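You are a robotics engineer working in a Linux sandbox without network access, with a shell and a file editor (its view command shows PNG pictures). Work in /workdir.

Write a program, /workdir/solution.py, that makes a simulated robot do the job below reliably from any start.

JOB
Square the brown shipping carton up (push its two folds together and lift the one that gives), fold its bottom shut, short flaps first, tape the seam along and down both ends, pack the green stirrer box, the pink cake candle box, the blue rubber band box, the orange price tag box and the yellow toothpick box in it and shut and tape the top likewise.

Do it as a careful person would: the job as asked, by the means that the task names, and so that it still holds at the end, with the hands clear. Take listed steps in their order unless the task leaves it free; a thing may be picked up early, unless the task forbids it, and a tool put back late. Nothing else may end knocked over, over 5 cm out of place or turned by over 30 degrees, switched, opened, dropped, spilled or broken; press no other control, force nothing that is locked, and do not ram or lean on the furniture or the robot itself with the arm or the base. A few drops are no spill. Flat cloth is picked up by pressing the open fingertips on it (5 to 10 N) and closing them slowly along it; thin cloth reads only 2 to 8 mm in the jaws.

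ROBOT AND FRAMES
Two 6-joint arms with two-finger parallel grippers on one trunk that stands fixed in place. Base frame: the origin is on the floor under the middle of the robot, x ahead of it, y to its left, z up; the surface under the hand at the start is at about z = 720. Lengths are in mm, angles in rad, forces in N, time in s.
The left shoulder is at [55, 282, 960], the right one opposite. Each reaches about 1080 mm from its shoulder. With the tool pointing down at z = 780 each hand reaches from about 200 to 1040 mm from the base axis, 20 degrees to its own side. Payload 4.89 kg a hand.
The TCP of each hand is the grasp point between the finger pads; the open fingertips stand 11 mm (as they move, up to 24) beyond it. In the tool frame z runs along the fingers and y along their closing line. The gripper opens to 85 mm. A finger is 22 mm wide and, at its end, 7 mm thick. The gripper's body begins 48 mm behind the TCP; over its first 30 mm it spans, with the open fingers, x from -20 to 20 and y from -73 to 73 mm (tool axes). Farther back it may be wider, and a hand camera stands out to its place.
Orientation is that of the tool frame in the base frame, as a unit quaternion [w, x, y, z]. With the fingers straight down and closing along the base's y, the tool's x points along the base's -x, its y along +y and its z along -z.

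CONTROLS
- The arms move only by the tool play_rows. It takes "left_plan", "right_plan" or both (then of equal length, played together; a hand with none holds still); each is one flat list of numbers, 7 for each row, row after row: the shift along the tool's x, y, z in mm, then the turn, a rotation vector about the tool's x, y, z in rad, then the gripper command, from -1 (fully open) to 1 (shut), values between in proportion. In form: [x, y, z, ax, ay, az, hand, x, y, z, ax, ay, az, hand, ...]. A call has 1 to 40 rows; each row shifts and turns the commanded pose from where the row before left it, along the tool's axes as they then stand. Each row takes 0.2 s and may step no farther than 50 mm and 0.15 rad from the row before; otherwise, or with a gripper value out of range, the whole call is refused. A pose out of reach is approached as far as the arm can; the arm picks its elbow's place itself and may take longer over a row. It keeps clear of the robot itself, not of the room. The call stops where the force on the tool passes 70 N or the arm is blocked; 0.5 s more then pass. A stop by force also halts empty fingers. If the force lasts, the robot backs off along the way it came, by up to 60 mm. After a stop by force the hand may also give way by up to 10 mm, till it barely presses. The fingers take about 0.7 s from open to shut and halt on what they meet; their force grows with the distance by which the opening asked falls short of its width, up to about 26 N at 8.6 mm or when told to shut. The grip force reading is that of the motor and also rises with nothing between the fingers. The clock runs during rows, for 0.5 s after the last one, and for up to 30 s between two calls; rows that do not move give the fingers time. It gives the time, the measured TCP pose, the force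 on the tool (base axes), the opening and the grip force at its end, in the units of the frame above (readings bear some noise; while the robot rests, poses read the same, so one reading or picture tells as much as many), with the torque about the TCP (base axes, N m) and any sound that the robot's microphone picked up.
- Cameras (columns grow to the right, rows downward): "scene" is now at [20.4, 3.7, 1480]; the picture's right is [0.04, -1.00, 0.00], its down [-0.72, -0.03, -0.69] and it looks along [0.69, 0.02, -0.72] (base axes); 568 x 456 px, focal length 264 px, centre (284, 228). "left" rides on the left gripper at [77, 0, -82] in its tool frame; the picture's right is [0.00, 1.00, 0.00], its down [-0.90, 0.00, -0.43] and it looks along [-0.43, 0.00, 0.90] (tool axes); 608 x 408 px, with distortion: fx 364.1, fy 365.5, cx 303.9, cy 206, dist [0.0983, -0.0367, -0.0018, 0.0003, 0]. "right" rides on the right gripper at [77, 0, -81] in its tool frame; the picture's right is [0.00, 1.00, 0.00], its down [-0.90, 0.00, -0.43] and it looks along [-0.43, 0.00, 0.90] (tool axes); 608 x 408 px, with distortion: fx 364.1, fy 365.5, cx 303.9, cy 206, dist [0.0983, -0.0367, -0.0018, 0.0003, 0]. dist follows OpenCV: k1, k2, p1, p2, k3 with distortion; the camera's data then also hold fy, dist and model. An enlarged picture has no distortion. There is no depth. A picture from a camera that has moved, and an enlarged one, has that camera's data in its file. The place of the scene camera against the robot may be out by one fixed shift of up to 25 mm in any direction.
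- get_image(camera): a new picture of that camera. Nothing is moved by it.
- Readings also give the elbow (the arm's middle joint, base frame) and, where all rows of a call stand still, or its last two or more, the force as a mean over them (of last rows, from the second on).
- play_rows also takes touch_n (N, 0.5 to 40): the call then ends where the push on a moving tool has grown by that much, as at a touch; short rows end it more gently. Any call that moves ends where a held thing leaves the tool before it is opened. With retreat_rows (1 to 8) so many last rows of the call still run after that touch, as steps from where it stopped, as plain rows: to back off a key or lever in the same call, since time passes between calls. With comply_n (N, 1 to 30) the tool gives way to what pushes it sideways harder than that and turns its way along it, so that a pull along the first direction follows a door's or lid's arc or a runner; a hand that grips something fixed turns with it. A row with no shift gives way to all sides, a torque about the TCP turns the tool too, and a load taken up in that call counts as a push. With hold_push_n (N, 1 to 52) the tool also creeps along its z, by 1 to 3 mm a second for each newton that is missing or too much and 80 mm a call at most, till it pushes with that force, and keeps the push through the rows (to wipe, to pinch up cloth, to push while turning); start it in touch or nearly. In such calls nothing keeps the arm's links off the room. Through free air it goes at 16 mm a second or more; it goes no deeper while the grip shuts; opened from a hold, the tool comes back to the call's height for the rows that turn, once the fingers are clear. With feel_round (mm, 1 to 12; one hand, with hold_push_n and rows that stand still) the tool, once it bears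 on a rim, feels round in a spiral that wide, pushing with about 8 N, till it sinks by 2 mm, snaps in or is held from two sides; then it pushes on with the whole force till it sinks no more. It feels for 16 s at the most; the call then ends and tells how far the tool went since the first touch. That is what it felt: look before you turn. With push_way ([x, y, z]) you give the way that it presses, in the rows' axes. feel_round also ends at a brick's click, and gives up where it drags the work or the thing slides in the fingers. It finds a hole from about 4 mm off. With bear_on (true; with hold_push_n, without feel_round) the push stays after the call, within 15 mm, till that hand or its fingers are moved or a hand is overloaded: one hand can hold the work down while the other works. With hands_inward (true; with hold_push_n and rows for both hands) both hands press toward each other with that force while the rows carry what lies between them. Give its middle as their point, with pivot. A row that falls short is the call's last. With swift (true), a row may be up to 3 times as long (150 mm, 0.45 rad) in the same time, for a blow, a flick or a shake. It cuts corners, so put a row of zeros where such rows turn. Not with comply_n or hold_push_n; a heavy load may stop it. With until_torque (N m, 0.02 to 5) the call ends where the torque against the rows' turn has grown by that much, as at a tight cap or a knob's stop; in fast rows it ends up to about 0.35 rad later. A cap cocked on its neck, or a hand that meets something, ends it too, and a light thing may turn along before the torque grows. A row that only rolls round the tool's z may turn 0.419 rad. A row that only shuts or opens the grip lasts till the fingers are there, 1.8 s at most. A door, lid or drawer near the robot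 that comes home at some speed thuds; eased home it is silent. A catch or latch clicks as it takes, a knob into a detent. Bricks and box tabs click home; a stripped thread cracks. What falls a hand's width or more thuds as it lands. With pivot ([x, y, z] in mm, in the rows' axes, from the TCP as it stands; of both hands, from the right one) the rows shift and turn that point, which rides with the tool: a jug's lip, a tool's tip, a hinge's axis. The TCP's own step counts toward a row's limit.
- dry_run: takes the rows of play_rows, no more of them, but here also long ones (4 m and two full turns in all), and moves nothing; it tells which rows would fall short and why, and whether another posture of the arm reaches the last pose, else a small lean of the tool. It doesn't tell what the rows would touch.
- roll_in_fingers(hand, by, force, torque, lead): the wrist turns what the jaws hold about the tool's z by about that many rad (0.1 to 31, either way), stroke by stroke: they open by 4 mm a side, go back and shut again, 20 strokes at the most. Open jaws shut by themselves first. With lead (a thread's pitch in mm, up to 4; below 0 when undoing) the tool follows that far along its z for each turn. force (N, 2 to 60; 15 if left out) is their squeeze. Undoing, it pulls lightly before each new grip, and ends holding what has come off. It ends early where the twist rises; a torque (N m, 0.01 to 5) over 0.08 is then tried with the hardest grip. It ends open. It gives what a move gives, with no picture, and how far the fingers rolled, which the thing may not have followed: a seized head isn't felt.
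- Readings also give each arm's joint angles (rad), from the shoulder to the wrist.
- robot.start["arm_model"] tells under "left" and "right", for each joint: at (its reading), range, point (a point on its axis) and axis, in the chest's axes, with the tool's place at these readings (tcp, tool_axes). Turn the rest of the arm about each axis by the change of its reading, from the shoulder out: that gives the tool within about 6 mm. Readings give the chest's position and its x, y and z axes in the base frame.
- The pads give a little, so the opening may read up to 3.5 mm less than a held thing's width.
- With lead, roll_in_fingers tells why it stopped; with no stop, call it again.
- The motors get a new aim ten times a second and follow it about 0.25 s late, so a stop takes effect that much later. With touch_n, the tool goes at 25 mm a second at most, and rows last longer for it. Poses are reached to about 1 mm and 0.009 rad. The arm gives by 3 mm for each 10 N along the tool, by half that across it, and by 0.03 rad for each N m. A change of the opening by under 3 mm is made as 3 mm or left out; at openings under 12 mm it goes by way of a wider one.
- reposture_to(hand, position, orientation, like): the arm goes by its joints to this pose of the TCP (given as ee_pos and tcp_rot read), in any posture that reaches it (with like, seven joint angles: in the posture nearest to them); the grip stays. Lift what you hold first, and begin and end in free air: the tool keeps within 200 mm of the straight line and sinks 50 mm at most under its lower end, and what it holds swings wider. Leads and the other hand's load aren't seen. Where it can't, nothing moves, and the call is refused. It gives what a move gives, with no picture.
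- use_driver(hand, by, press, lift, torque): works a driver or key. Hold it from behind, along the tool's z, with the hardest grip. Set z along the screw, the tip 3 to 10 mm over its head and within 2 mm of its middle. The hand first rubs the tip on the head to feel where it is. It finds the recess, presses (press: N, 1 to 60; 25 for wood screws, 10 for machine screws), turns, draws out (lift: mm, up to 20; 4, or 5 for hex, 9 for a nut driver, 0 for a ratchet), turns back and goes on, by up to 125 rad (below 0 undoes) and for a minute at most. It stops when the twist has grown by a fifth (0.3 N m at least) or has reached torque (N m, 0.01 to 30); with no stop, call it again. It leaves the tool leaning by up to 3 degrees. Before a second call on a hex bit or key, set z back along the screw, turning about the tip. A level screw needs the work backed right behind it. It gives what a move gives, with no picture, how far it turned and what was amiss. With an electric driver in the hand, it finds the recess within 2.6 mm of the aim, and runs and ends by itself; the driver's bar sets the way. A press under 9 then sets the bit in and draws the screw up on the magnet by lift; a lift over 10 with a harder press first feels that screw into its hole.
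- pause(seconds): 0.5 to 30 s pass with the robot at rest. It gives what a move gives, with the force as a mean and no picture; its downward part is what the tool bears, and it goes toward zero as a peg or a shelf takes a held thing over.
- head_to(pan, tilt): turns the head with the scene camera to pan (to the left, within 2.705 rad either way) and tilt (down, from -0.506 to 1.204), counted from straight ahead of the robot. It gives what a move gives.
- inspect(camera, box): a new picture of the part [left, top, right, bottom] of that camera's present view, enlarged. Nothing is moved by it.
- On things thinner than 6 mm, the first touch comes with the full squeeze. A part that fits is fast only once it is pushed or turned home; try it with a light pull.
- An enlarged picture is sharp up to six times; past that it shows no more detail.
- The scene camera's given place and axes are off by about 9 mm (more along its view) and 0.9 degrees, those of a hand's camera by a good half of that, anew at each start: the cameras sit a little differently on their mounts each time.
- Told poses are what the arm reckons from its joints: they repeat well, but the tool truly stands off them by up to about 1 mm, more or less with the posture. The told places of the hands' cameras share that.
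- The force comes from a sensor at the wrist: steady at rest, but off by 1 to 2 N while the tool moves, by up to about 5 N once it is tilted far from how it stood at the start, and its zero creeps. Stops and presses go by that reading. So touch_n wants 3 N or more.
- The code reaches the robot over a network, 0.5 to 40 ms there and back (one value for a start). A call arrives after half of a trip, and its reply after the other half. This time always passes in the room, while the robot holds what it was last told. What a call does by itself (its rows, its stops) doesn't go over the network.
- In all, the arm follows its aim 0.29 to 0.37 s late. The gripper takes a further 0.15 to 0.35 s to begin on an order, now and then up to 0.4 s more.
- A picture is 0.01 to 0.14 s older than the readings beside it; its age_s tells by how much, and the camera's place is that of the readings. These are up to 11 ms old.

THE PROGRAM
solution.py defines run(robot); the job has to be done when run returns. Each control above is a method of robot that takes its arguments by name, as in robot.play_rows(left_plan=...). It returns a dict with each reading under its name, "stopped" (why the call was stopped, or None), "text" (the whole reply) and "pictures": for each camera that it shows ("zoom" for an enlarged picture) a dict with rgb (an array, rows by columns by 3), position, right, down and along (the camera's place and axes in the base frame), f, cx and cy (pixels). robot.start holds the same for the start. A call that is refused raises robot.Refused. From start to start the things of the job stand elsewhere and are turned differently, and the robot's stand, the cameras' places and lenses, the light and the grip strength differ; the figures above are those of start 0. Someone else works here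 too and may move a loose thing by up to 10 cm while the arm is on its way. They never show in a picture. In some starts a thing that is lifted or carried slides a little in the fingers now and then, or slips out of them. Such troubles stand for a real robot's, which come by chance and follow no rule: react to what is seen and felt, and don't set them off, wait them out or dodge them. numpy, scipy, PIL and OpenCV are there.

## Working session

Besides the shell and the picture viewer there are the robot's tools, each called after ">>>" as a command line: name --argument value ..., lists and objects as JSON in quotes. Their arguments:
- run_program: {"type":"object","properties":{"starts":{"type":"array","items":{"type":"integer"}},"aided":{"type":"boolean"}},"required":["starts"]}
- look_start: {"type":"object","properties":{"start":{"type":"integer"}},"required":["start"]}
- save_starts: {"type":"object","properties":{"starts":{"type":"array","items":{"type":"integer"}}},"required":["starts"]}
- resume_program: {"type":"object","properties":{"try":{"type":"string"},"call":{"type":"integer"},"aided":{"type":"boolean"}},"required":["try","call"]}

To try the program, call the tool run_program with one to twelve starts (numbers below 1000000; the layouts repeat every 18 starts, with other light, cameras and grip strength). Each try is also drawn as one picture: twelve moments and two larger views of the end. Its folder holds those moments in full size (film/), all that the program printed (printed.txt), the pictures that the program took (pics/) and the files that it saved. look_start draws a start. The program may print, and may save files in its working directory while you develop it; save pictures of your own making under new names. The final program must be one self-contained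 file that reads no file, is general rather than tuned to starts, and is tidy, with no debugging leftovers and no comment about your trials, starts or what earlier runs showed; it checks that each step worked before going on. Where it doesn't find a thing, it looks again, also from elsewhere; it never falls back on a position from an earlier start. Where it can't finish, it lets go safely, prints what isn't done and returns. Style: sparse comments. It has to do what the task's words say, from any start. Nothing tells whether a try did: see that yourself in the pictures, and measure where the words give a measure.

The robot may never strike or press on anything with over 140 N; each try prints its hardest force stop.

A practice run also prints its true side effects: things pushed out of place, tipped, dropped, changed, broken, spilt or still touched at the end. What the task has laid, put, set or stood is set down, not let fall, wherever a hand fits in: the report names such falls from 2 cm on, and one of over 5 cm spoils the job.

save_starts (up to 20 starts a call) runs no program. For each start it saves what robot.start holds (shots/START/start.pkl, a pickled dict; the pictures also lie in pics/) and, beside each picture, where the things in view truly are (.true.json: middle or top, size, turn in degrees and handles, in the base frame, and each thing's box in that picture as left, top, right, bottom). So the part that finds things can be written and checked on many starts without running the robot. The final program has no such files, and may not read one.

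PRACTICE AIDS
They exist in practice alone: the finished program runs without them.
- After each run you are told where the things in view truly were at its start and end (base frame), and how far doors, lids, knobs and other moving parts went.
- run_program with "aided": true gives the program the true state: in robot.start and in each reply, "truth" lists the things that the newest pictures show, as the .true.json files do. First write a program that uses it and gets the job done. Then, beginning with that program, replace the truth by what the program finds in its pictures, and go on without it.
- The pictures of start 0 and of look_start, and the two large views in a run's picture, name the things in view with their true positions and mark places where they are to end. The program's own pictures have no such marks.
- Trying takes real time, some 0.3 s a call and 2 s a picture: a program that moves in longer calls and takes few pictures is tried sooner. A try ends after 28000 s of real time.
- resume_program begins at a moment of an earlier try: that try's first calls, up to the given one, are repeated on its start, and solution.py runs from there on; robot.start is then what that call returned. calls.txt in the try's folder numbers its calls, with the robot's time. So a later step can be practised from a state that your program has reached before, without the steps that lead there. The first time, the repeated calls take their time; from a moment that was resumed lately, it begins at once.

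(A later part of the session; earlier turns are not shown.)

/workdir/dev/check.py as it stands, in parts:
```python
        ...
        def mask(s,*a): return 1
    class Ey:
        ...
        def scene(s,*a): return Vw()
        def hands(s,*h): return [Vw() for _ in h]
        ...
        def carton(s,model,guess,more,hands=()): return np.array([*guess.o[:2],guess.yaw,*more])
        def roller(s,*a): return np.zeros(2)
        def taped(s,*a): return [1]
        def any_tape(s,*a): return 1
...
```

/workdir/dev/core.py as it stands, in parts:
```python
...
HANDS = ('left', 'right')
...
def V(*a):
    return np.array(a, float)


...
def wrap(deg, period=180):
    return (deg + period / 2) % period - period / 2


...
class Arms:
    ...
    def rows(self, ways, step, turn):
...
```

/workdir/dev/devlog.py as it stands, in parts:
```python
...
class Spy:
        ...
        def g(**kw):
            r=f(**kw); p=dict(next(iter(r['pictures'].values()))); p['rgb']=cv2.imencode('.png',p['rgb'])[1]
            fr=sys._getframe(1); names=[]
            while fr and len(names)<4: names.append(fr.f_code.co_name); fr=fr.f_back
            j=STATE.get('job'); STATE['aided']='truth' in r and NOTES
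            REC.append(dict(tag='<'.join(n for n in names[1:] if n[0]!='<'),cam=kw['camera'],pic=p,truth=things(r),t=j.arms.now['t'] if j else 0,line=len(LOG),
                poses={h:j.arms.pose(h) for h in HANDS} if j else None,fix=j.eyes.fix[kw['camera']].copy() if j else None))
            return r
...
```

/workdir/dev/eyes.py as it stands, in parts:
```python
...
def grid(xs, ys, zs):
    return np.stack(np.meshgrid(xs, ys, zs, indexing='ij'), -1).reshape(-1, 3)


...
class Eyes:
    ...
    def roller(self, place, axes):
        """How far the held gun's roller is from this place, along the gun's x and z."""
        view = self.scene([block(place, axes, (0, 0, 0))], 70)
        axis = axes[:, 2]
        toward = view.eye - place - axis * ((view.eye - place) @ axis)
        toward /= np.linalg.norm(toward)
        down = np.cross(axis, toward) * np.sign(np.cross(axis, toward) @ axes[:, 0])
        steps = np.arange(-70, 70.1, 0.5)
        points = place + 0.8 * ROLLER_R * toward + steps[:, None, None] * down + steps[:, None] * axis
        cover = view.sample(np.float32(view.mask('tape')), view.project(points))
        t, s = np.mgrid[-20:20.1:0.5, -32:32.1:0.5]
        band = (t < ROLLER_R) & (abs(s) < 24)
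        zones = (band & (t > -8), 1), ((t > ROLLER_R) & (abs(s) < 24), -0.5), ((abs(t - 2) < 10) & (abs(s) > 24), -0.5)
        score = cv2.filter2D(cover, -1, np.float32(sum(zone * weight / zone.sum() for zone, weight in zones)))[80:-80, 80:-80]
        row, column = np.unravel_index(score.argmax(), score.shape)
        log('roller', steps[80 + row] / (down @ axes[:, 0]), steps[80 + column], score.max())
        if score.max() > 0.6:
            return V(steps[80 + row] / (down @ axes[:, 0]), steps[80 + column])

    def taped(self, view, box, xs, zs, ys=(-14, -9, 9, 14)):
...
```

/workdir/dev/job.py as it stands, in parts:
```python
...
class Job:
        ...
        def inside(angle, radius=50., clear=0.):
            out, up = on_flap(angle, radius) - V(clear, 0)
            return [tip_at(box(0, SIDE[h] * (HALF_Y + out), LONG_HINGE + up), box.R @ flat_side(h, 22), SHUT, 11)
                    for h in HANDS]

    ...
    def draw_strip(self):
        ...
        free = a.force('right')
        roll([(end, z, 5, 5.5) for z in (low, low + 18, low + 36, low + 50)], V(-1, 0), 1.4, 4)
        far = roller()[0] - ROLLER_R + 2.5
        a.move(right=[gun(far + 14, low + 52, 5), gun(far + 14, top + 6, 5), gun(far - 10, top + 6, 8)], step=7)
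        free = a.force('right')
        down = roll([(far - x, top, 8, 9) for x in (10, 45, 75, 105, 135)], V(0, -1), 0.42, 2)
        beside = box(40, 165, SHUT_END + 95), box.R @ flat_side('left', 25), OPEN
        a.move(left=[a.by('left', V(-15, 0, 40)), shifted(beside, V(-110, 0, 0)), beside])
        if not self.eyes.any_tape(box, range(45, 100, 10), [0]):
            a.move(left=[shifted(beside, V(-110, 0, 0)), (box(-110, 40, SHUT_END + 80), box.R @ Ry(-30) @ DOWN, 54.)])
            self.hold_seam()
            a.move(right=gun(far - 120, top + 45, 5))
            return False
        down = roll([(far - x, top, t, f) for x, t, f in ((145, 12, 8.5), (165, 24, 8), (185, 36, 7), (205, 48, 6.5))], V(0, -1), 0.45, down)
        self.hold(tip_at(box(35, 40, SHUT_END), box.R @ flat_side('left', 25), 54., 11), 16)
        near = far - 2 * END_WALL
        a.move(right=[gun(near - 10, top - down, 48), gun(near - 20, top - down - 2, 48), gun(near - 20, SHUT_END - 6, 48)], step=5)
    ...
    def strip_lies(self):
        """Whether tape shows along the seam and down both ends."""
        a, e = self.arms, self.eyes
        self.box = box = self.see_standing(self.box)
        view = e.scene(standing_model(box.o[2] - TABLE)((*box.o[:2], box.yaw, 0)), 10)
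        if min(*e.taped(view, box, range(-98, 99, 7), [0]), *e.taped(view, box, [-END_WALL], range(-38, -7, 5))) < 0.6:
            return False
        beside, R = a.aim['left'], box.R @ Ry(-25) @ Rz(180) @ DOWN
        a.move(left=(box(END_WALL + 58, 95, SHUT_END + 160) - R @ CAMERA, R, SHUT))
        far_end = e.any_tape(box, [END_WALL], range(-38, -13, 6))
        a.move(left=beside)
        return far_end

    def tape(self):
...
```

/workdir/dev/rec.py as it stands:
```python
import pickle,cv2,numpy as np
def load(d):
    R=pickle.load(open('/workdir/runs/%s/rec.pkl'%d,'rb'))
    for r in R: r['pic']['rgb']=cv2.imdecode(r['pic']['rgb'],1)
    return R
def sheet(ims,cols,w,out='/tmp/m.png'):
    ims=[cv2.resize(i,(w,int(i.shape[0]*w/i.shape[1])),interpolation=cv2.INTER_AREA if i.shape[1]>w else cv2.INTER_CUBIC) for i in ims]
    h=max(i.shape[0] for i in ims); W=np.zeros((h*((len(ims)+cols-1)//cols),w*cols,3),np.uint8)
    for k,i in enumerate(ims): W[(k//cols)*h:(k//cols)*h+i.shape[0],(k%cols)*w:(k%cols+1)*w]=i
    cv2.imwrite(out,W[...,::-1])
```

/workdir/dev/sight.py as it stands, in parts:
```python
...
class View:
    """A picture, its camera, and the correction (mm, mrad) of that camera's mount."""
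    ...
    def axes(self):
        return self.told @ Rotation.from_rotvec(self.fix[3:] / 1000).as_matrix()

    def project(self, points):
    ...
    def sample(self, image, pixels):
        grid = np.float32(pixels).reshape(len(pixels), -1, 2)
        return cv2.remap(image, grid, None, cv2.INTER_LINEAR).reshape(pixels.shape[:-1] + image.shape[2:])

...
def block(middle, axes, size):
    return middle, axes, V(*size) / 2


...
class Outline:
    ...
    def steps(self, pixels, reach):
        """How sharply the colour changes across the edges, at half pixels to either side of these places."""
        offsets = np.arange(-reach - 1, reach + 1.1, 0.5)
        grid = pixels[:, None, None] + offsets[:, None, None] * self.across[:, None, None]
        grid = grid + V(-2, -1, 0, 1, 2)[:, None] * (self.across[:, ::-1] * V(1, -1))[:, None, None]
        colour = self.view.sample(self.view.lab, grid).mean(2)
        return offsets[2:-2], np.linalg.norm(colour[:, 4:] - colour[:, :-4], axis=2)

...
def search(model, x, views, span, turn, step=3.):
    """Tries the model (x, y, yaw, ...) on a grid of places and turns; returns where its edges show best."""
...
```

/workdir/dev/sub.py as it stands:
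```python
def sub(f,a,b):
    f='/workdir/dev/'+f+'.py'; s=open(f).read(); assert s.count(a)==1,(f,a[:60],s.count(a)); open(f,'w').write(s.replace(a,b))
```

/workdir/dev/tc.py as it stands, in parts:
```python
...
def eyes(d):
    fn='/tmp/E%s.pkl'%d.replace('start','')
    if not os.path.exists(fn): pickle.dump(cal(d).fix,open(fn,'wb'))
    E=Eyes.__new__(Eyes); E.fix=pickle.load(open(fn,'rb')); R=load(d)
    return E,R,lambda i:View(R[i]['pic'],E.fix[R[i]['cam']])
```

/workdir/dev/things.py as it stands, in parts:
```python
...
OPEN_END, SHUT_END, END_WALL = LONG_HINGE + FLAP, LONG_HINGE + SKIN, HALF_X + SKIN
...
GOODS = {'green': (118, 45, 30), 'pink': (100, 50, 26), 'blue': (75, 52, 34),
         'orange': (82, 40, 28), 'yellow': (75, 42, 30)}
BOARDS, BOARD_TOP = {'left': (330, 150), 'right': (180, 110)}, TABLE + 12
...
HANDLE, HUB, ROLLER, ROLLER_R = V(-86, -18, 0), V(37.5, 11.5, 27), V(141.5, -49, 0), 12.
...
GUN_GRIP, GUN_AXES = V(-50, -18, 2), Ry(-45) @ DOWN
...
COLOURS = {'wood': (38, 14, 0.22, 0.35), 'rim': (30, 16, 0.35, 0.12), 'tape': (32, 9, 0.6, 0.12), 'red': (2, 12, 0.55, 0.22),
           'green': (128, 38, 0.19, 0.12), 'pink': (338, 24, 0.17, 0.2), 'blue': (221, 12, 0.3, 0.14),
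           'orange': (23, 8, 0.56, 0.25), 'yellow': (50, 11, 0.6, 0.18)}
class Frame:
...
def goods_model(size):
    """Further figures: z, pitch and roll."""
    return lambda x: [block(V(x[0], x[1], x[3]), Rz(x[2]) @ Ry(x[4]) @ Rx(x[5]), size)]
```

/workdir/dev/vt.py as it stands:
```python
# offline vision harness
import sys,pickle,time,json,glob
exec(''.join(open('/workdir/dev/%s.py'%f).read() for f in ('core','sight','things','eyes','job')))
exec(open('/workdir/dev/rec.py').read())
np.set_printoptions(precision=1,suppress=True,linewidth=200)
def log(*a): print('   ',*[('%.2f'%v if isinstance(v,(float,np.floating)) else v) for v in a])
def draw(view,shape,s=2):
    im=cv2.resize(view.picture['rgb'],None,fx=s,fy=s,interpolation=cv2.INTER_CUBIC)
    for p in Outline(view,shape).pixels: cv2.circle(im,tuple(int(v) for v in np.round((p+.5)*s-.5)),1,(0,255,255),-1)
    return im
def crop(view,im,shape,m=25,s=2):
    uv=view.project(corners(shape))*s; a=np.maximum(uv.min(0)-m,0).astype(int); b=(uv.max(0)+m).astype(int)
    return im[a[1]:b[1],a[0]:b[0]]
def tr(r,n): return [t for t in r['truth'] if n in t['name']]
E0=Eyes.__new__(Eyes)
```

```bash
cd /workdir; cat > /tmp/ed.py <<'E'
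exec(open('/workdir/dev/sub.py').read())
s=open('/workdir/dev/eyes.py').read()
i=s.index('    def taped(')
s=s[:i]+'''    def taped(self, view, box, xs, zs):
        """Whether the seam is redder than the card on both sides of it, at each of these places (z from the top)."""
        red, _, blue = np.moveaxis(np.float32(view.picture['rgb']) + 4, -1, 0)
        ys = np.arange(-60, 61, 2)
        places = np.array([box.o + grid([x], ys, [SHUT_END + z]) @ box.R.T for x, z in product(xs, zs)])
        redness = view.sample(np.log(red / blue), view.project(places))
        zone = lambda middle, half: np.median(redness[:, abs(ys - middle) < half], 1)
        lead = max((zone(y, 16) - np.maximum(zone(y - 38, 9), zone(y + 38, 9)) for y in range(-12, 13, 4)), key=np.mean)
        log('tape', '%.2f %.2f' % (np.median(lead), lead.min()))
        return lead > 0.12
'''
open('/workdir/dev/eyes.py','w').write(s)
sub('eyes',"view = self.scene([block(place, axes, (0, 0, 0))], 70)","view = self.scene([block(place, axes, (0, 0, 0))], 95)")
sub('eyes',"""        steps = np.arange(-70, 70.1, 0.5)
        points = place + 0.8 * ROLLER_R * toward + steps[:, None, None] * down + steps[:, None] * axis
""","""        rows, columns = np.arange(-50, 50.1, 0.5), np.arange(-92, 92.1, 0.5)
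        points = place + 0.8 * ROLLER_R * toward + rows[:, None, None] * down + columns[:, None] * axis
""")
sub('eyes',"""zones)))[80:-80, 80:-80]
        row, column = np.unravel_index(score.argmax(), score.shape)
        log('roller', steps[80 + row] / (down @ axes[:, 0]), steps[80 + column], score.max())
        if score.max() > 0.6:
            return V(steps[80 + row] / (down @ axes[:, 0]), steps[80 + column])
""","""zones)))[40:-40, 64:-64]
        row, column = np.unravel_index(score.argmax(), score.shape)
        log('roller', rows[40 + row] / (down @ axes[:, 0]), columns[64 + column], score.max())
        if score.max() > 0.6:
            return V(rows[40 + row] / (down @ axes[:, 0]), columns[64 + column])
""")
sub('job',"if not self.eyes.any_tape(box, range(45, 100, 10), [0]):","if not self.eyes.taped(*self.eyes.hands('left'), box, range(45, 100, 10), [0]).any():")
sub('job',"if min(*e.taped(view, box, range(-98, 99, 7), [0]), *e.taped(view, box, [-END_WALL], range(-38, -7, 5))) < 0.6:","if not (e.taped(view, box, range(-98, 99, 7), [0]).all() and e.taped(view, box, [-END_WALL], range(-38, -7, 5)).all()):")
sub('job',"far_end = e.any_tape(box, [END_WALL], range(-38, -13, 6))","far_end = e.taped(*e.hands('left'), box, [END_WALL], range(-38, -13, 6)).mean() > 0.5")
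E
python3 /tmp/ed.py; sed -i 's/        def taped(s,\*a): return \[1\]/        def taped(s,*a): return np.ones(1,bool)/; /def any_tape/d' dev/check.py
cat > /tmp/c.py <<'E'
exec(open('/workdir/dev/vt.py').read())
import os,re
log=lambda *a:None
C=pickle.load(open('/tmp/tape.pkl','rb')); cnt={}
for n,k,t,p,fix,o,yaw in C:
    v=View(p,fix); b=Frame(o,yaw)
    r={'scene':lambda:E0.taped(v,b,range(-98,99,7),[0]).all() and E0.taped(v,b,[-END_WALL],range(-38,-7,5)).all(),'far':lambda:E0.taped(v,b,[END_WALL],range(-38,-13,6)).mean()>.5,'mid':lambda:E0.taped(v,b,range(45,100,10),[0]).any(),'neg':lambda:E0.taped(v,b,range(45,100,10),[0]).any()}[k]()
    cnt[k,bool(r)]=cnt.get((k,bool(r)),0)+1
print(cnt)
def log(*a): print('  ',a)
for d in ('033_start496','033_start641'):
  for r in load(d):
    if 'roller' in r['tag']:
        E0.scene=lambda *a:View(r['pic'],r['fix'])
        p,R=r['poses']['right']; axes=R@GUN_AXES.T; E0.roller(p+axes@(ROLLER-GUN_GRIP),axes)
# colours of goods in hand cameras
out={}
for d in sorted(glob.glob('/workdir/runs/03[23]*')):
    R=pickle.load(open(d+'/rec.pkl','rb')); L=open(d+'/log.txt').read().split('\n')
    for r in R:
        if r['line']<len(L):
            m=re.match(r'\d+ (\w+) near \[(.*?)\] ([\d.]+)',L[r['line']])
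            if m and float(m.group(3))>0.65 and r['cam']!='scene':
                p=dict(r['pic']); p['rgb']=cv2.imdecode(p['rgb'],1); v=View(p,r['fix']); name=m.group(1); x=V(*m.group(2).split())
                mid,ax,half=goods_model(GOODS[name])(x)[0]
                top=mid+(grid(np.linspace(-.9,.9,31),np.linspace(-.85,.85,15),[1])*half)@ax.T
                px=v.project(top); px=px[v.inside(px)]; h=v.hsv[np.int32(px[:,1]+.5),np.int32(px[:,0]+.5)]
                h=h[(h[:,1]>np.percentile(h[:,1],70))]
                out.setdefault(name,[]).append((wrap(np.median(wrap(h[:,0]-COLOURS[name][0],360)),360),np.median(h[:,1]),np.median(h[:,2]),float(m.group(3))))
for k,a in out.items():
    a=np.array(a); np.set_printoptions(precision=2); print(k,COLOURS[k],len(a),'hue',np.percentile(a[:,0],[0,5,50,95,100]),'sat',np.percentile(a[:,1],[0,5,50]),'val',np.percentile(a[:,2],[0,5,50]),'worth',np.percentile(a[:,3],[0,5,50]))
E
python3 /tmp/c.py
```

```text
{('neg', False): 44, ('mid', True): 48, ('scene', True): 45, ('far', True): 45}
   ('roller', np.float64(2.055147463832185), np.float64(-2.0), np.float32(0.9807127))
   ('roller', np.float64(0.6726238396180473), np.float64(-40.5), np.float32(0.8948921))
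   ('roller', np.float64(1.4043587634875112), np.float64(-40.0), np.float32(0.89303505))
   ('roller', np.float64(0.0), np.float64(-40.0), np.float32(0.89421606))
   ('roller', np.float64(0.6651843098783988), np.float64(-6.0), np.float32(0.97594935))
   ('roller', np.float64(-2.6249337866542453), np.float64(-15.0), np.float32(0.950313))
green (128, 38, 0.19, 0.12) 42 hue [-15.03 -10.43  -2.02   1.45   2.23] sat [0.3  0.36 0.44] val [0.38 0.39 0.47] worth [0.89 0.92 1.  ]
pink (338, 24, 0.17, 0.2) 45 hue [-1.91 -0.88  2.99 12.27 13.6 ] sat [0.27 0.28 0.33] val [0.47 0.5  0.69] worth [0.93 1.   1.  ]
blue (221, 12, 0.3, 0.14) 42 hue [-2.86 -2.35 -1.    3.4   6.23] sat [0.31 0.35 0.52] val [0.51 0.57 0.71] worth [0.82 0.92 1.  ]
orange (23, 8, 0.56, 0.25) 46 hue [-3.66 -3.   -1.04  3.92  4.71] sat [0.44 0.51 0.64] val [0.56 0.58 0.73] worth [0.71 0.8  1.  ]
yellow (50, 11, 0.6, 0.18) 43 hue [-8.68 -5.62 -1.54  2.06  2.73] sat [0.43 0.48 0.73] val [0.52 0.62 0.76] worth [0.82 0.93 0.99]
```

```bash
cd /workdir; cat > /tmp/d.py <<'E'
exec(open('/workdir/dev/vt.py').read())
import os,re
log=lambda *a:None
rows=[]; out={}
for d in sorted(glob.glob('/workdir/runs/03[23]*')):
    R=pickle.load(open(d+'/rec.pkl','rb')); L=open(d+'/log.txt').read().split('\n')
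    cal=[l for l in L if 'calibrated' in l]
    if not cal: continue
    x=V(*re.search(r'\[(.*?)\]',cal[-1]).group(1).split()); fix={c:x[6+6*i:12+6*i] for i,c in enumerate(('scene',)+HANDS)}
    B={h:Frame((*x[3*i:3*i+2],BOARD_TOP),x[3*i+2]) for i,h in enumerate(HANDS)}
    col={}
    for r in R:
        if r['tag'].startswith(('hands<survey','scene<survey')) or r['tag'].startswith('scene<table<survey'):
            p=dict(r['pic']); p['rgb']=cv2.imdecode(p['rgb'],1); v=View(p,fix[r['cam']])
            for h in HANDS:
                if r['cam'] in(h,'scene'):
                    a,b=V(*BOARDS[h])/2-4; pts=B[h].o+grid(np.linspace(-a,a,40),np.linspace(-b,b,20),[0])@B[h].R.T
                    px=v.project(pts); px=np.int32(px[v.inside(px)]+.5)
                    m=v.mask('wood')[px[:,1],px[:,0]]>0
                    if m.sum()>100: col.setdefault(r['cam'],[]).append(np.median(np.log(p['rgb'][px[m,1],px[m,0]]+1.),0))
    G={c:np.median(a,0) for c,a in col.items()}
    print(d[-12:],' | '.join('%s %.2f %.2f v%.0f'%(c[0],g[0]-g[1],g[2]-g[1],np.exp(g[1])) for c,g in G.items()))
    for r in R:
        if r['line']<len(L):
            m=re.match(r'\d+ (\w+) near \[(.*?)\] ([\d.]+)',L[r['line']])
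            if m and float(m.group(3))>0.65 and r['cam']!='scene':
                p=dict(r['pic']); p['rgb']=cv2.imdecode(p['rgb'],1); v=View(p,r['fix']); name=m.group(1); x=V(*m.group(2).split())
                mid,ax,half=goods_model(GOODS[name])(x)[0]
                top=mid+(grid(np.linspace(-.9,.9,31),np.linspace(-.85,.85,15),[1])*half)@ax.T
                px=v.project(top); px=np.int32(px[v.inside(px)]+.5); h=v.hsv[px[:,1],px[:,0]]
                k=h[:,1]>np.percentile(h[:,1],70); c=np.median(np.log(p['rgb'][px[k,1],px[k,0]]+1.),0); g=G[r['cam']]
                out.setdefault(name,[]).append((c[0]-c[1],c[2]-c[1],g[0]-g[1],g[2]-g[1]))
for k,a in out.items():
    a=np.array(a); print(k,'std raw %.3f %.3f  balanced %.3f %.3f'%(*a[:,:2].std(0),*(a[:,:2]-a[:,2:]).std(0)))
E
python3 /tmp/d.py
```

```text
032_start130 Traceback (most recent call last):
  File "/tmp/d.py", line 31, in <module>
    k=h[:,1]>np.percentile(h[:,1],70); c=np.median(np.log(p['rgb'][px[k,1],px[k,0]]+1.),0); g=G[r['cam']]
                                                                                              ~^^^^^^^^^^
KeyError: 'left'
```

```bash
cd /workdir; python3 - <<'E'
import pickle
R=pickle.load(open('/workdir/runs/033_start456/rec.pkl','rb'))
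print([(r['tag'],r['cam']) for r in R[:12]])
E
sed -i "s/if r\['tag'\].startswith.*/if 'survey' in r['tag']:/" /tmp/d.py; python3 /tmp/d.py
```

```text
[('__init__<init<run', 'scene'), ('table<survey<run', 'scene'), ('survey<run<run', 'scene'), ('survey<run<run', 'scene'), ('survey<run<run', 'left'), ('survey<run<run', 'right'), ('survey<run<run', 'left'), ('survey<run<run', 'right'), ('survey<run<run', 'left'), ('survey<run<run', 'right'), ('table<flat<see_flat', 'scene'), ('flat<see_flat<lay_out', 'scene')]
032_start130 s 0.15 -0.36 v161 | l 0.17 -0.29 v152 | r 0.12 -0.28 v164
032_start149 s 0.15 -0.39 v148 | l 0.15 -0.31 v143 | r 0.13 -0.37 v157
032_start187 s 0.15 -0.36 v166 | l 0.23 -0.31 v171 | r 0.07 -0.24 v162
032_start302 s 0.14 -0.32 v164 | l 0.21 -0.33 v140 | r 0.11 -0.32 v145
032_start321 s 0.16 -0.36 v156 | l 0.19 -0.29 v158 | r 0.10 -0.26 v154
032_start340 s 0.20 -0.38 v156 | l 0.20 -0.28 v151 | r 0.07 -0.25 v156
032_start359 s 0.13 -0.29 v147 | l 0.25 -0.32 v134 | r 0.15 -0.35 v136
032_start360 s 0.16 -0.38 v151 | l 0.20 -0.33 v132 | r 0.14 -0.35 v158
032_start379 s 0.17 -0.35 v186 | l 0.19 -0.34 v168 | r 0.12 -0.38 v176
032_start399 s 0.15 -0.39 v148 | l 0.19 -0.32 v164 | r 0.13 -0.37 v149
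032_start423 s 0.15 -0.36 v162 | l 0.17 -0.30 v156 | r 0.14 -0.37 v158
032_start443 s 0.14 -0.36 v160 | l 0.16 -0.33 v147 | r 0.13 -0.37 v175
033_start456 s 0.15 -0.37 v170 | l 0.17 -0.27 v149 | r 0.16 -0.36 v160
033_start476 s 0.17 -0.35 v165 | l 0.18 -0.30 v145 | r 0.09 -0.31 v142
033_start496 s 0.17 -0.39 v161 | l 0.21 -0.34 v151 | r 0.10 -0.36 v178
033_start516 s 0.14 -0.35 v160 | l 0.19 -0.33 v152 | r 0.07 -0.25 v143
033_start535 s 0.16 -0.37 v162 | l 0.21 -0.34 v134 | r 0.15 -0.43 v158
033_start542 s 0.18 -0.38 v149 | l 0.15 -0.29 v191 | r 0.11 -0.29 v169
033_start565 s 0.20 -0.40 v163 | l 0.22 -0.34 v167 | r 0.17 -0.42 v156
033_start590 s 0.17 -0.38 v159 | l 0.27 -0.37 v130 | r 0.11 -0.31 v151
033_start599 s 0.16 -0.40 v144 | l 0.14 -0.48 v115 | r 0.10 -0.29 v153
033_start628 s 0.17 -0.36 v142 | l 0.20 -0.31 v152 | r 0.15 -0.33 v151
033_start641 s 0.16 -0.39 v157 | l 0.21 -0.35 v155 | r 0.19 -0.33 v150
033_start649 s 0.16 -0.35 v153 | l 0.14 -0.31 v149 | r 0.19 -0.35 v145
green std raw 0.071 0.073  balanced 0.077 0.063
pink std raw 0.039 0.024  balanced 0.034 0.017
blue std raw 0.182 0.132  balanced 0.178 0.135
orange std raw 0.082 0.313  balanced 0.082 0.307
yellow std raw 0.036 0.409  balanced 0.018 0.407
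```

```bash
cd /workdir; cat > /tmp/a.py <<'E'
exec(open('/workdir/dev/vt.py').read())
R=load('033_start628')
s=[r['pic']['rgb'] for r in R if r['tag'].startswith('strip_lies') ]
print([(r['tag'],r['cam']) for r in R if 'strip_lies' in r['tag']])
t=[r['pic']['rgb'] for r in R if r['tag'].startswith('table')]
sheet(s+[t[0],t[-1]],3,400)
E
python3 /tmp/a.py; ls runs/033_start628 runs/033_start628/film | head -30
```

```text
[('strip_lies<tape<run', 'scene'), ('any_tape<strip_lies<tape', 'left'), ('strip_lies<tape<run', 'scene'), ('any_tape<strip_lies<tape', 'left')]
runs/033_start628:
calls.txt
film
film.png
log.txt
pics
printed.txt
rec.pkl
solution.py

runs/033_start628/film:
00_0s.png
01_29s.png
02_59s.png
03_88s.png
04_114s.png
05_147s.png
06_197s.png
07_248s.png
08_312s.png
09_388s.png
10_512s.png
11_621s.png
```

View /tmp/m.png

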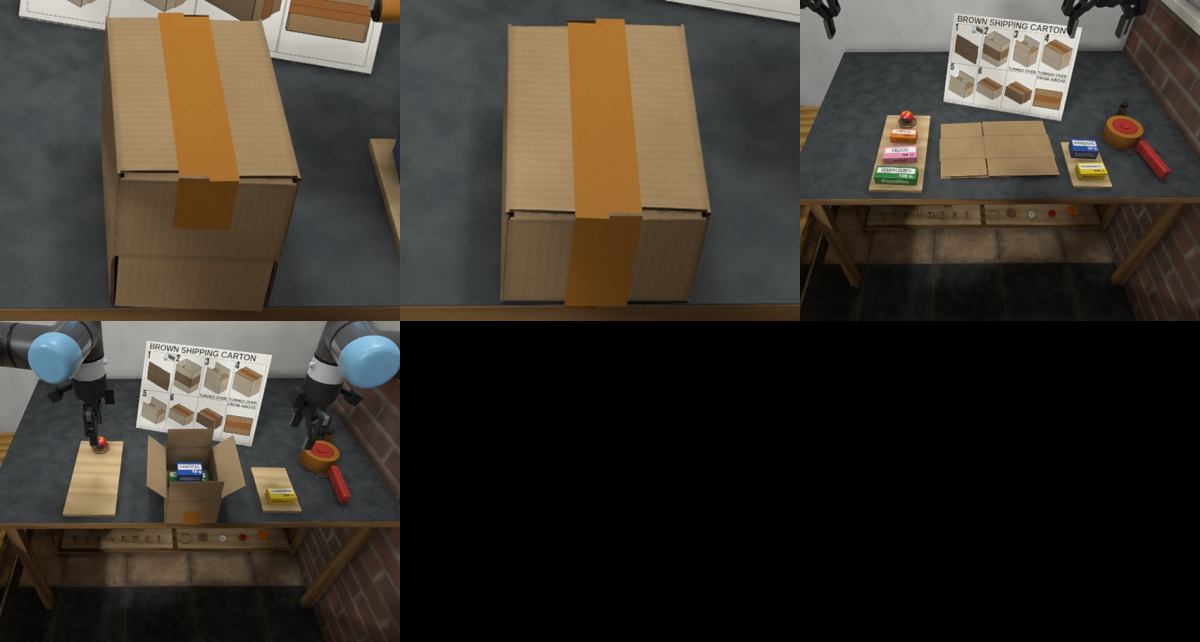

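```bash
cd /workdir; cat > /tmp/e.py <<'E'
import glob,re,numpy as np
V=lambda s:np.array(s.split(),float)
for d in sorted(glob.glob('runs/02[89]_*')+glob.glob('runs/03[23]_*')):
    try: L=open(d+'/log.txt').read().split('\n')
    except: continue
    ev=[]; last={}
    for l in L:
        m=re.match(r'\d+ survey .*array\(\[(.*?)\]',l)
        if m: last['gun']=V(m.group(1).replace(',',' '))[:2]
        m=re.match(r'(\d+) gun at \[(.*?)\]',l)
        if m:
            p=V(m.group(2))[:2]
            if 'gun' in last and np.linalg.norm(p-last['gun'])>28: ev.append('gun moved %s'%(p-last['gun']).round())
            last['gun']=p
        m=re.match(r'(\d+) (green|pink|blue|orange|yellow) (near|\(.*?\)) \[(.*?)\] ([\d.]+)',l)
        if m and float(m.group(5))>0.7:
            p=V(m.group(4))[:2]; n=m.group(2)
            if n in last and np.linalg.norm(p-last[n])>15: ev.append('%s@%s moved %s'%(n,m.group(1),(p-last[n]).round()))
            last[n]=p
        m=re.match(r'(\d+) (\w+) down',l)
        if m and m.group(2)!='gun': last.pop(m.group(2),None)
        if re.match(r'\d+ \w+ touch',l): ev.append(l[:16])
    print(d[5:],'flat looks',sum(' flat [' in l for l in L),'grasps',sum(' gap ' in l and 'roll' not in l for l in L),'gun grips',sum(bool(re.match(r'\d+ gun \d|\d+ gun 0',l)) for l in L),'; '.join(ev))
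E
python3 /tmp/e.py
```

```text
028_start0 flat looks 15 grasps 0 gun grips 0 
028_start1 flat looks 8 grasps 5 gun grips 2 pink@330 moved [-20.  -2.]; blue@358 moved [20. -7.]; blue@365 moved [-15.   7.]; orange@410 moved [-22.  -1.]
028_start12 flat looks 8 grasps 5 gun grips 1 pink@442 moved [-19.  -5.]
028_start3 flat looks 10 grasps 5 gun grips 2 blue@362 moved [ 22. -15.]
028_start4 flat looks 6 grasps 4 gun grips 1 green@289 moved [-29.   2.]; pink@419 moved [-42.  -2.]
028_start9 flat looks 6 grasps 5 gun grips 2 pink@324 moved [-20.  -4.]; blue@359 moved [-14.   6.]
029_start110 flat looks 6 grasps 6 gun grips 2 blue@353 moved [-10.  11.]; blue@353 moved [ 21. -16.]
029_start130 flat looks 10 grasps 0 gun grips 0 
029_start149 flat looks 6 grasps 0 gun grips 0 
029_start168 flat looks 4 grasps 4 gun grips 1 blue@359 moved [-12.  10.]; blue@359 moved [ 24. -15.]; yellow@426 moved [-15.  15.]; yellow@436 moved [ 15. -14.]; yellow@482 moved [-15.  14.]
029_start187 flat looks 8 grasps 6 gun grips 1 blue@355 moved [-12.  10.]; blue@355 moved [ 24. -15.]; blue@467 moved [-12.  10.]; blue@467 moved [ 24. -15.]; blue@467 moved [-11.  10.]
029_start206 flat looks 10 grasps 4 gun grips 1 yellow@527 moved [-14.  17.]
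029_start226 flat looks 6 grasps 4 gun grips 1 blue@350 moved [-11.  11.]; blue@350 moved [ 22. -16.]
029_start245 flat looks 4 grasps 4 gun grips 1 blue@352 moved [-15.   6.]
029_start264 flat looks 6 grasps 5 gun grips 2 blue@359 moved [ 24. -15.]; blue@359 moved [-10.  11.]; yellow@425 moved [-15.  16.]; yellow@434 moved [ 14. -16.]
029_start283 flat looks 4 grasps 5 gun grips 2 blue@354 moved [-14.   8.]
029_start302 flat looks 8 grasps 4 gun grips 1 
029_start321 flat looks 6 grasps 6 gun grips 1 blue@385 moved [-10.  12.]; blue@385 moved [ 22. -18.]; blue@385 moved [-10.  12.]; blue@402 moved [-30.  -1.]
032_start130 flat looks 4 grasps 6 gun grips 2 pink@354 moved [-78.  -9.]
032_start149 flat looks 10 grasps 5 gun grips 2 blue@387 moved [ 11. -11.]; yellow@452 moved [-14.  16.]; yellow@457 moved [ 14. -15.]
032_start187 flat looks 6 grasps 0 gun grips 1 
032_start302 flat looks 0 grasps 0 gun grips 0 
032_start321 flat looks 6 grasps 5 gun grips 2 352 pink touch [; pink@355 moved [-46.  24.]; blue@385 moved [-10.  12.]; blue@385 moved [ 22. -18.]; yellow@451 moved [-14.  16.]; yellow@456 moved [ 13. -15.]
032_start340 flat looks 6 grasps 5 gun grips 2 blue@382 moved [ 25. -12.]; yellow@471 moved [-14.  16.]; yellow@475 moved [ 14. -16.]
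032_start359 flat looks 4 grasps 5 gun grips 2 blue@365 moved [-12.  12.]; blue@365 moved [ 25. -17.]
032_start360 flat looks 6 grasps 5 gun grips 2 
032_start379 flat looks 4 grasps 5 gun grips 3 blue@370 moved [ 17. -19.]
032_start399 flat looks 6 grasps 6 gun grips 2 blue@371 moved [ 22. -15.]
032_start423 flat looks 4 grasps 6 gun grips 2 orange@410 moved [-34.   1.]
032_start443 flat looks 4 grasps 5 gun grips 2 332 pink touch [; pink@334 moved [-45.  22.]; yellow@429 moved [-13.  17.]; yellow@433 moved [ 13. -17.]
033_start456 flat looks 4 grasps 5 gun grips 2 blue@428 moved [-11.  11.]; yellow@489 moved [-16.  14.]; yellow@493 moved [ 15. -12.]
033_start476 flat looks 8 grasps 6 gun grips 2 blue@371 moved [-14.   7.]
033_start496 flat looks 6 grasps 6 gun grips 2 blue@359 moved [-11.  11.]; orange@405 moved [-97. -22.]
033_start516 flat looks 8 grasps 5 gun grips 2 yellow@444 moved [-15.  16.]; yellow@447 moved [ 17. -12.]
033_start535 flat looks 8 grasps 6 gun grips 2 yellow@470 moved [-17. 100.]
033_start542 flat looks 4 grasps 5 gun grips 2 blue@358 moved [-18.  11.]; blue@358 moved [18. -5.]
033_start565 flat looks 8 grasps 5 gun grips 2 blue@366 moved [-12.  10.]; blue@366 moved [ 24. -15.]
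033_start590 flat looks 4 grasps 5 gun grips 2 orange@378 moved [ -5. -21.]; orange@383 moved [ 5. 20.]
033_start599 flat looks 4 grasps 0 gun grips 1 
033_start628 flat looks 6 grasps 5 gun grips 2 blue@365 moved [-10.  12.]; blue@365 moved [ 22. -19.]
033_start641 flat looks 4 grasps 5 gun grips 2 
033_start649 flat looks 4 grasps 5 gun grips 2 blue@352 moved [-14.   7.]
```

```bash
cd /workdir; for d in runs/033*; do echo "$(basename $d | cut -c10-): $(grep ' over ' $d/log.txt | tail -1 | cut -c1-60) | $(grep ' carton \[' $d/log.txt | head -1 | cut -d' ' -f3- | cut -c1-44) | minshare $(grep ' carton \[' $d/log.txt | awk '{print $NF}' | sort -n | head -3 | xargs) | flat $(grep ' flat \[' $d/log.txt | awk '{print $NF}' | sort -n | head -1) | down $(grep -E '(green|pink|blue|orange|yellow) down' $d/log.txt | awk '{print $4}' | xargs)"; done; grep -h calibrated runs/033*/log.txt | sed 's/.*\] \[/[/' | xargs -d'\n' -n4 echo
```

```text
456: 72 over 134.0 0.93 [ 0.2 -0.2  1.3]  | [630.1 -55.4   1.1   3.3] 0.83 | minshare 0.44 0.47 0.70 | flat 0.58 | down 0.89 0.00 0.00 0.00 0.00
476: 81 over 134.0 2.7 [ 0.5 -0.4  2.2]  | [700.4 -91.9   1.7   3.6] 0.78 | minshare 0.40 0.43 0.52 | flat 0.53 | down 1.1 0.00 0.00 0.00 0.00
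496: 76 over 134.0 1.3 [-0.5 -0.6  1.3]  | [619.  -52.4   0.3   2.5] 0.52 | minshare 0.41 0.47 0.52 | flat 0.55 | down 0.00 0.00 0.00 0.00 0.00
516: 87 over 134.0 0.23 [ 0.1 -1.4  2. ]  | [724.6 -57.9   1.9   3.2] 0.75 | minshare 0.39 0.42 0.66 | flat 0.48 | down 0.00 0.00 0.73 0.00 0.00
535: 80 over 134.0 0.39 [ 0.  -0.7  2.3]  | [717.  -62.8  -0.8   3.3] 0.81 | minshare 0.40 0.43 0.69 | flat 0.54 | down 0.00 0.00 0.00 0.00 0.00
542: 71 over 134.0 1.0 [-0.4 -0.5  1.5]  | [602.7 -39.4  -0.3   3.4] 0.72 | minshare 0.39 0.56 0.72 | flat 0.55 | down 0.65 0.00 1.5 0.00 0.00
565: 82 over 134.0 1.3 [0.8 0.1 1.3]  | [664.8 -46.4   1.2   3.4] 0.81 | minshare 0.38 0.47 0.70 | flat 0.54 | down 0.37 1.7 0.55 3.2 1.3
590: 68 over 134.0 1.4 [-0.7  0.   0.7]  | [651.1 -46.8   0.6   3.2] 0.74 | minshare 0.42 0.45 0.71 | flat 0.57 | down 0.00 0.00 -0.40 0.00 0.00
599: 69 over 134.0 1.3 [ 0.5 -0.7  1.9]  | [637.4 -40.2   0.4   3.4] 0.86 | minshare 0.41 0.80 0.86 | flat 0.56 | down 
628: 79 over 134.0 2.5 [ 0.2 -0.7  2.4]  | [ 648.2 -115.8    0.7    3.9] 0.78 | minshare 0.36 0.44 0.45 | flat 0.52 | down 0.00 3.8 0.00 0.00 0.00
641: 71 over 134.0 -0.83 [ 0.1 -1.4  3.4]  | [705.4 -36.3  -0.2   2.3] 0.80 | minshare 0.45 0.47 0.65 | flat 0.58 | down 0.00 0.00 0.00 0.00 0.00
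649: 68 over 134.0 -0.52 [-0.8 -1.3  1.5]  | [729.4 -95.5   0.2   2.4] 0.63 | minshare 0.33 0.40 0.63 | flat 0.58 | down 0.00 0.00 0.00 0.00 0.00
[73.3 94.3 94.5 76.4 91.4 92.  62.8 76.3] [72.9 88.5 64.3 98.3 96.1 76.8 94.2 78.9] [75.3 97.7 70.5 82.8 98.6 84.5 97.3 76.3] [68.4 84.5 68.6 73.6 90.5 71.3 93.  75.7]
[57.3 92.5 66.7 98.9 94.3 88.4 89.1 71.1] [71.5 94.3 79.1 59.2 92.3 91.4 76.4 77.6] [85.4 92.  66.7 81.  87.6 82.8 97.3 71.1] [70.1 97.1 93.8 64.4 87.8 73.9 70.9 76.3]
[69.4 94.8 70.2 68.4 97.7 77.5 78.3 76.3] [76.  91.4 68.6 99.4 98.4 75.4 99.6 69.7] [95.8 87.9 95.3 59.2 94.1 81.  70.9 77. ] [74.7 89.1 62.8 59.2 87.8 79.7 83.3 76.3]
```

```bash
cd /workdir; sed -n '/floor/,/carton \[/p' runs/033_start456/log.txt | head -24 | cut -c1-130; grep -E "roller|tape |gun" runs/033_start456/log.txt | head -20; sed -n '/roller/,/tape 9/p' runs/033_start456/log.txt | head -44 | cut -c1-110
```

```text
47 floor 0.19
50 push [-0.1 32.2  2.1] [ -1.8 -31.3   0.6]
52 opened 12.0 [ 0.7 28.9  4.4] [ -2.2 -28.5   0. ] 
54 opened 40.0 [-0.5  4.8  1.3] [-1.  -4.3  0.2] 
57 opened 100.0 [0.  1.1 6.8] [-2.9  0.3  0.1] 
60 alone [-0.4  1.2  7.8] 
63 top 1.4 [-0.2  1.1  1.6] [-2.2  1.5  7.9] 
64 right alone [-2.4  1.2  7.8] 
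65 over 103.8 1.7 [ 0.2 -0.3  6.1] 
66 over 107.6 2.0 [-0.3 -0.6  5.7] 
67 over 111.3 2.2 [-1.9 -1.3  6.8] 
68 over 115.1 2.5 [-0.1 -1.2  5. ] 
69 over 118.9 2.5 [ 0.6 -2.3  7.1] 
70 over 122.7 2.8 [-0.5 -0.4  2.9] 
71 over 126.4 2.2 [-0.7 -1.2  3.2] 
72 over 130.2 1.6 [-0.5  0.   1.4] 
72 over 134.0 0.93 [ 0.2 -0.2  1.3] 
84 back [-1.1  1.8  7.4] 
89 rest 
89 carton [630.1 -55.4   1.1   3.3] 0.83
153 gun at [ 761.7 -473.9  749. ] 9.3
161 gun 22.0 [0.4 2.  0.4]
169 roller 0.00 -7.5 0.98
195 tape 223455
224 tape 99999999999999999999999999999
224 tape 9999999
229 tape 21110
243 roller 1.4 -7.0 0.98
270 tape 333555
300 tape 99999999999999999999999999999
300 tape 9999999
305 tape 32211
316 gun down [-0.2 -0.3  1.7]
581 gun at [ 768.3 -488.3  749. ] -6.2
590 gun 22.0 [2.3 1.3 2.5]
598 roller 0.00 -4.5 0.97
624 tape 234555
656 tape 99999999999999999999999999999
656 tape 9999999
661 tape 66666
169 roller 0.00 -7.5 0.98
169 sag 2.8 [-191.7   31.     0. ]
174   roll 120 -5 off 4.0 push 4.6 gap 22.0 [123.2  -1.7  -5.3] [-1.2 -0.1 14.6]
175   roll 120 13 off 5.3 push 5.1 gap 22.0 [122.8  -1.3  12.4] [-3.4  0.2 15.3]
176   roll 120 31 off 5.8 push 4.8 gap 22.0 [122.3  -2.   30.4] [-4.1  0.2 15.2]
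177   roll 120 45 off 6.8 push 5.8 gap 22.0 [121.9  -2.3  43.9] [-4.7  0.5 15.5]
182   roll 102 65 off 2.0 push 7.2 gap 22.0 [101.2  -0.2  64.9] [-1.  -1.  14.6]
182   roll 102 65 off 2.8 push 7.2 gap 22.0 [101.1  -0.6  64.9] [-1.  -0.9 14.4]
183   roll 102 65 off 3.5 push 8.5 gap 22.0 [101.3  -0.6  64.6] [-0.9 -1.1 14.7]
185   roll 67 65 off 3.7 push 9.5 gap 22.0 [68.6 -0.6 64.7] [-0.8 -1.  14.4]
187   roll 37 65 off 3.5 push 9.7 gap 22.0 [38.6  0.4 64.6] [-0.7 -0.9 14.2]
189   roll 7 65 off 3.2 push 8.7 gap 22.0 [ 8.4 -0.4 64.4] [-1.3 -0.8 14.2]
190   roll -23 65 off 3.3 push 9.6 gap 22.0 [-21.4  -0.5  64.5] [-1.3 -0.7 14.1]
195 tape 223455
197   roll -33 65 off 3.1 push 7.2 gap 22.0 [-30.8  -1.2  64.6] [-1.2  2.  -0.6]
199   roll -53 65 off 3.7 push 7.8 gap 22.0 [-49.8   0.2  65. ] [-1.3  1.9 -0.6]
202   roll -73 65 off 3.8 push 6.7 gap 22.0 [-69.9   0.1  65.3] [-1.2  1.8 -0.5]
204   roll -93 65 off 3.9 push 7.0 gap 22.0 [-90.3  -0.2  65.8] [-1.2  2.1 -0.6]
213   roll -117 46 off 4.0 push 3.3 gap 22.0 [-118.1    0.6   42.8] [-4.1  2.6 15.2]
214   roll -117 46 off 6.4 push 4.2 gap 22.0 [-117.4    0.6   41.8] [-3.8  2.2 15.1]
215   roll -117 31 off 7.8 push 4.9 gap 22.0 [-115.8    0.4   27. ] [-3.4  1.5 15. ]
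216   roll -117 13 off 8.5 push 4.6 gap 22.0 [-116.     0.5    9. ] [-3.6  1.5 15. ]
217   roll -117 -5 off 9.5 push 5.6 gap 22.0 [-114.8    0.3   -9.5] [-2.8  1.4 15.1]
224 carton [691.  -63.1  -0.4  -2.9] 0.76
224 tape 99999999999999999999999999999
243 roller 1.4 -7.0 0.98
243 sag 2.7 [-193.1   31.     0. ]
247   roll 120 -5 off 4.0 push 3.9 gap 22.0 [122.7   0.2  -4. ] [-1.  -0.6 17.8]
248   roll 120 -5 off 6.2 push 5.5 gap 22.0 [122.1   0.3  -4.4] [-1.7 -0.7 18. ]
250   roll 120 13 off 6.2 push 4.5 gap 22.0 [121.4  -1.1  12.9] [-3.  -0.5 18.2]
251   roll 120 31 off 7.6 push 5.5 gap 22.0 [121.2  -0.6  31.6] [-3.9 -0.2 18.3]
252   roll 120 45 off 7.6 push 5.1 gap 22.0 [120.8  -0.1  45.6] [-4.2 -0.2 18.1]
256   roll 101 65 off 2.0 push 2.3 gap 22.0 [100.3   0.9  63.9] [ 0.5 -0.6 17.7]
257   roll 101 65 off 3.7 push 7.0 gap 22.0 [100.2   1.5  63.8] [ 0.9 -1.  17.7]
258   roll 101 65 off 4.5 push 7.4 gap 22.0 [100.2   1.4  63.8] [ 0.6 -0.9 17.8]
259   roll 101 65 off 5.2 push 8.8 gap 22.0 [100.4   1.5  63.8] [ 0.7 -1.  17.7]
260   roll 66 65 off 5.3 push 8.0 gap 22.0 [67.5  0.1 63.7] [ 0.5 -0.6 17.5]
262   roll 36 65 off 5.7 push 11.4 gap 22.0 [37.3  0.6 63.8] [ 0.5 -0.4 17.5]
264   roll 6 65 off 4.7 push 9.9 gap 22.0 [ 7.   0.1 63.9] [ 0.5 -0.5 17.7]
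266   roll -24 65 off 4.3 push 7.5 gap 22.0 [-23.8  -0.2  63.7] [ 0.4 -0.6 17.5]
270 tape 333555
272   roll -34 65 off 4.9 push 9.9 gap 22.0 [-31.7  -1.   63.8] [-2.   1.7 -1.2]
274   roll -54 65 off 4.3 push 8.5 gap 22.0 [-51.6  -1.   64.1] [-2.2  1.8 -1.2]
277   roll -74 65 off 4.1 push 6.6 gap 22.0 [-70.8  -0.8  64.3] [-2.2  2.  -1.3]
```

```bash
cd /workdir; sed -i "s/def roller(s,\*a): return np.zeros(2)/def roller(s,*a): return np.array([0,float(__import__('os').environ.get('SAG',0))])/" dev/check.py; for s in 0 -42 -60 15; do echo SAG $s; SAG=$s CLOSE=60 python3 dev/check.py 4 12 15 1 10 0 | sed 's/push_open.*31.6;*//'; done
```

```text
SAG 0
== 4 edge 635 t 423: 
== 12 edge 634 t 424:  draw_strip:1167 stretch r 0.323
== 15 edge 548 t 423:  draw_strip:1187 limit q3 r 0.143
== 1 edge 648 t 427: 
== 10 edge 552 t 422: 
== 0 edge 551 t 422: 
SAG -42
== 4 edge 635 t 423:  draw_strip:1187 stretch r -2.56; draw_strip:1167 fast r -0.478; roll:1157 stretch r -2.52; roll:1157 limit q2 r -0.665; draw_strip:1187 limit q2 r -0.671; put_gun:1099 stretch r -1.84; put_gun:1096 limit q2 r -0.654; park:736 stretch r -1.4; tumble:912 stretch r -1.9; tumble:913 limit q2 r -0.759; park:736 limit q2 r -0.113; spread:955 stretch r -1.52; spread:955 limit q2 r -0.151; rest_beside:943 stretch r -1.44; rest_beside:943 limit q2 r 0.128; <lambda>:1270 stretch r -1.51; <lambda>:1270 limit q2 r -0.0121; pick:1292 stretch r -1.61;
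== 12 edge 634 t 424:  draw_strip:1167 reach r -11.6; draw_strip:1167 fast r -0.732; draw_strip:1187 stretch r -2.46; roll:1157 stretch r -2.42; roll:1157 limit q2 r -0.653; draw_strip:1187 limit q2 r -0.663; put_gun:1099 stretch r -1.87; put_gun:1096 limit q2 r -0.675; park:736 stretch r -1.44; tumble:912 stretch r -1.87; tumble:912 limit q2 r -0.757; park:736 limit q2 r -0.137; spread:955 stretch r -1.49; spread:955 limit q2 r -0.144; rest_beside:943 stretch r -1.42; rest_beside:943 limit q2 r 0.134; <lambda>:1270 stretch r -1.43; <lambda>:1270 limit q2 r 0
== 15 edge 548 t 423: 
== 1 edge 648 t 427:  draw_strip:1167 reach r -2.76
== 10 edge 552 t 422:  draw_strip:1184 shelf r 7.37
== 0 edge 551 t 422:  roll:1157 shelf r 7.04; hold:1114 shelf r 8.75; draw_strip:1184 shelf r -1.2
SAG -60
== 4 edge 635 t 423:  draw_strip:1167 reach r -10; draw_strip:1167 stretch r 0.238
== 12 edge 634 t 424:  draw_strip:1187 stretch r -2.45; draw_strip:1167 reach r -24.1; draw_strip:1167 fast r -0.594; roll:1157 stretch r -2.41; roll:1157 limit q2 r -0.613; draw_strip:1187 limit q2 r -0.621; put_gun:1099 stretch r -1.87; put_gun:1096 limit q2 r -0.675; park:736 stretch r -1.44; tumble:912 stretch r -1.87; tumble:912 limit q2 r -0.757; park:736 limit q2 r -0.137; spread:955 stretch r -1.49; spread:955 limit q2 r -0.144; rest_beside:943 stretch r -1.42; rest_beside:943 limit q2 r 0.134; <lambda>:1270 stretch r -1.43; <lambda>:1270 limit q2 r 0
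== 15 edge 548 t 423: 
== 1 edge 648 t 427:  draw_strip:1167 reach r -11.8; draw_strip:1167 fast r -0.735; draw_strip:1187 stretch r -2.53; roll:1157 stretch r -2.49; roll:1157 limit q2 r -0.624; draw_strip:1187 limit q2 r -0.629; put_gun:1099 stretch r -1.9; put_gun:1096 limit q2 r -0.688; park:736 stretch r -1.42; tumble:912 stretch r -1.9; tumble:913 limit q2 r -0.763; park:736 limit q2 r -0.122; spread:955 stretch r -1.52; spread:955 limit q2 r -0.151; rest_beside:943 stretch r -1.44; rest_beside:943 limit q2 r 0.128; <lambda>:1270 stretch r -1.47; <lambda>:1270 limit q2 r -0.0
== 10 edge 552 t 422:  draw_strip:1184 shelf r 1.89
== 0 edge 551 t 422:  roll:1157 shelf r 2.47; hold:1114 shelf r 4.83; draw_strip:1184 shelf r -6.53
SAG 15
== 4 edge 635 t 423: 
== 12 edge 634 t 424: 
== 15 edge 548 t 423:  draw_strip:1187 limit q3 r 0.143
== 1 edge 648 t 427: 
== 10 edge 552 t 422: 
== 0 edge 551 t 422: 
```

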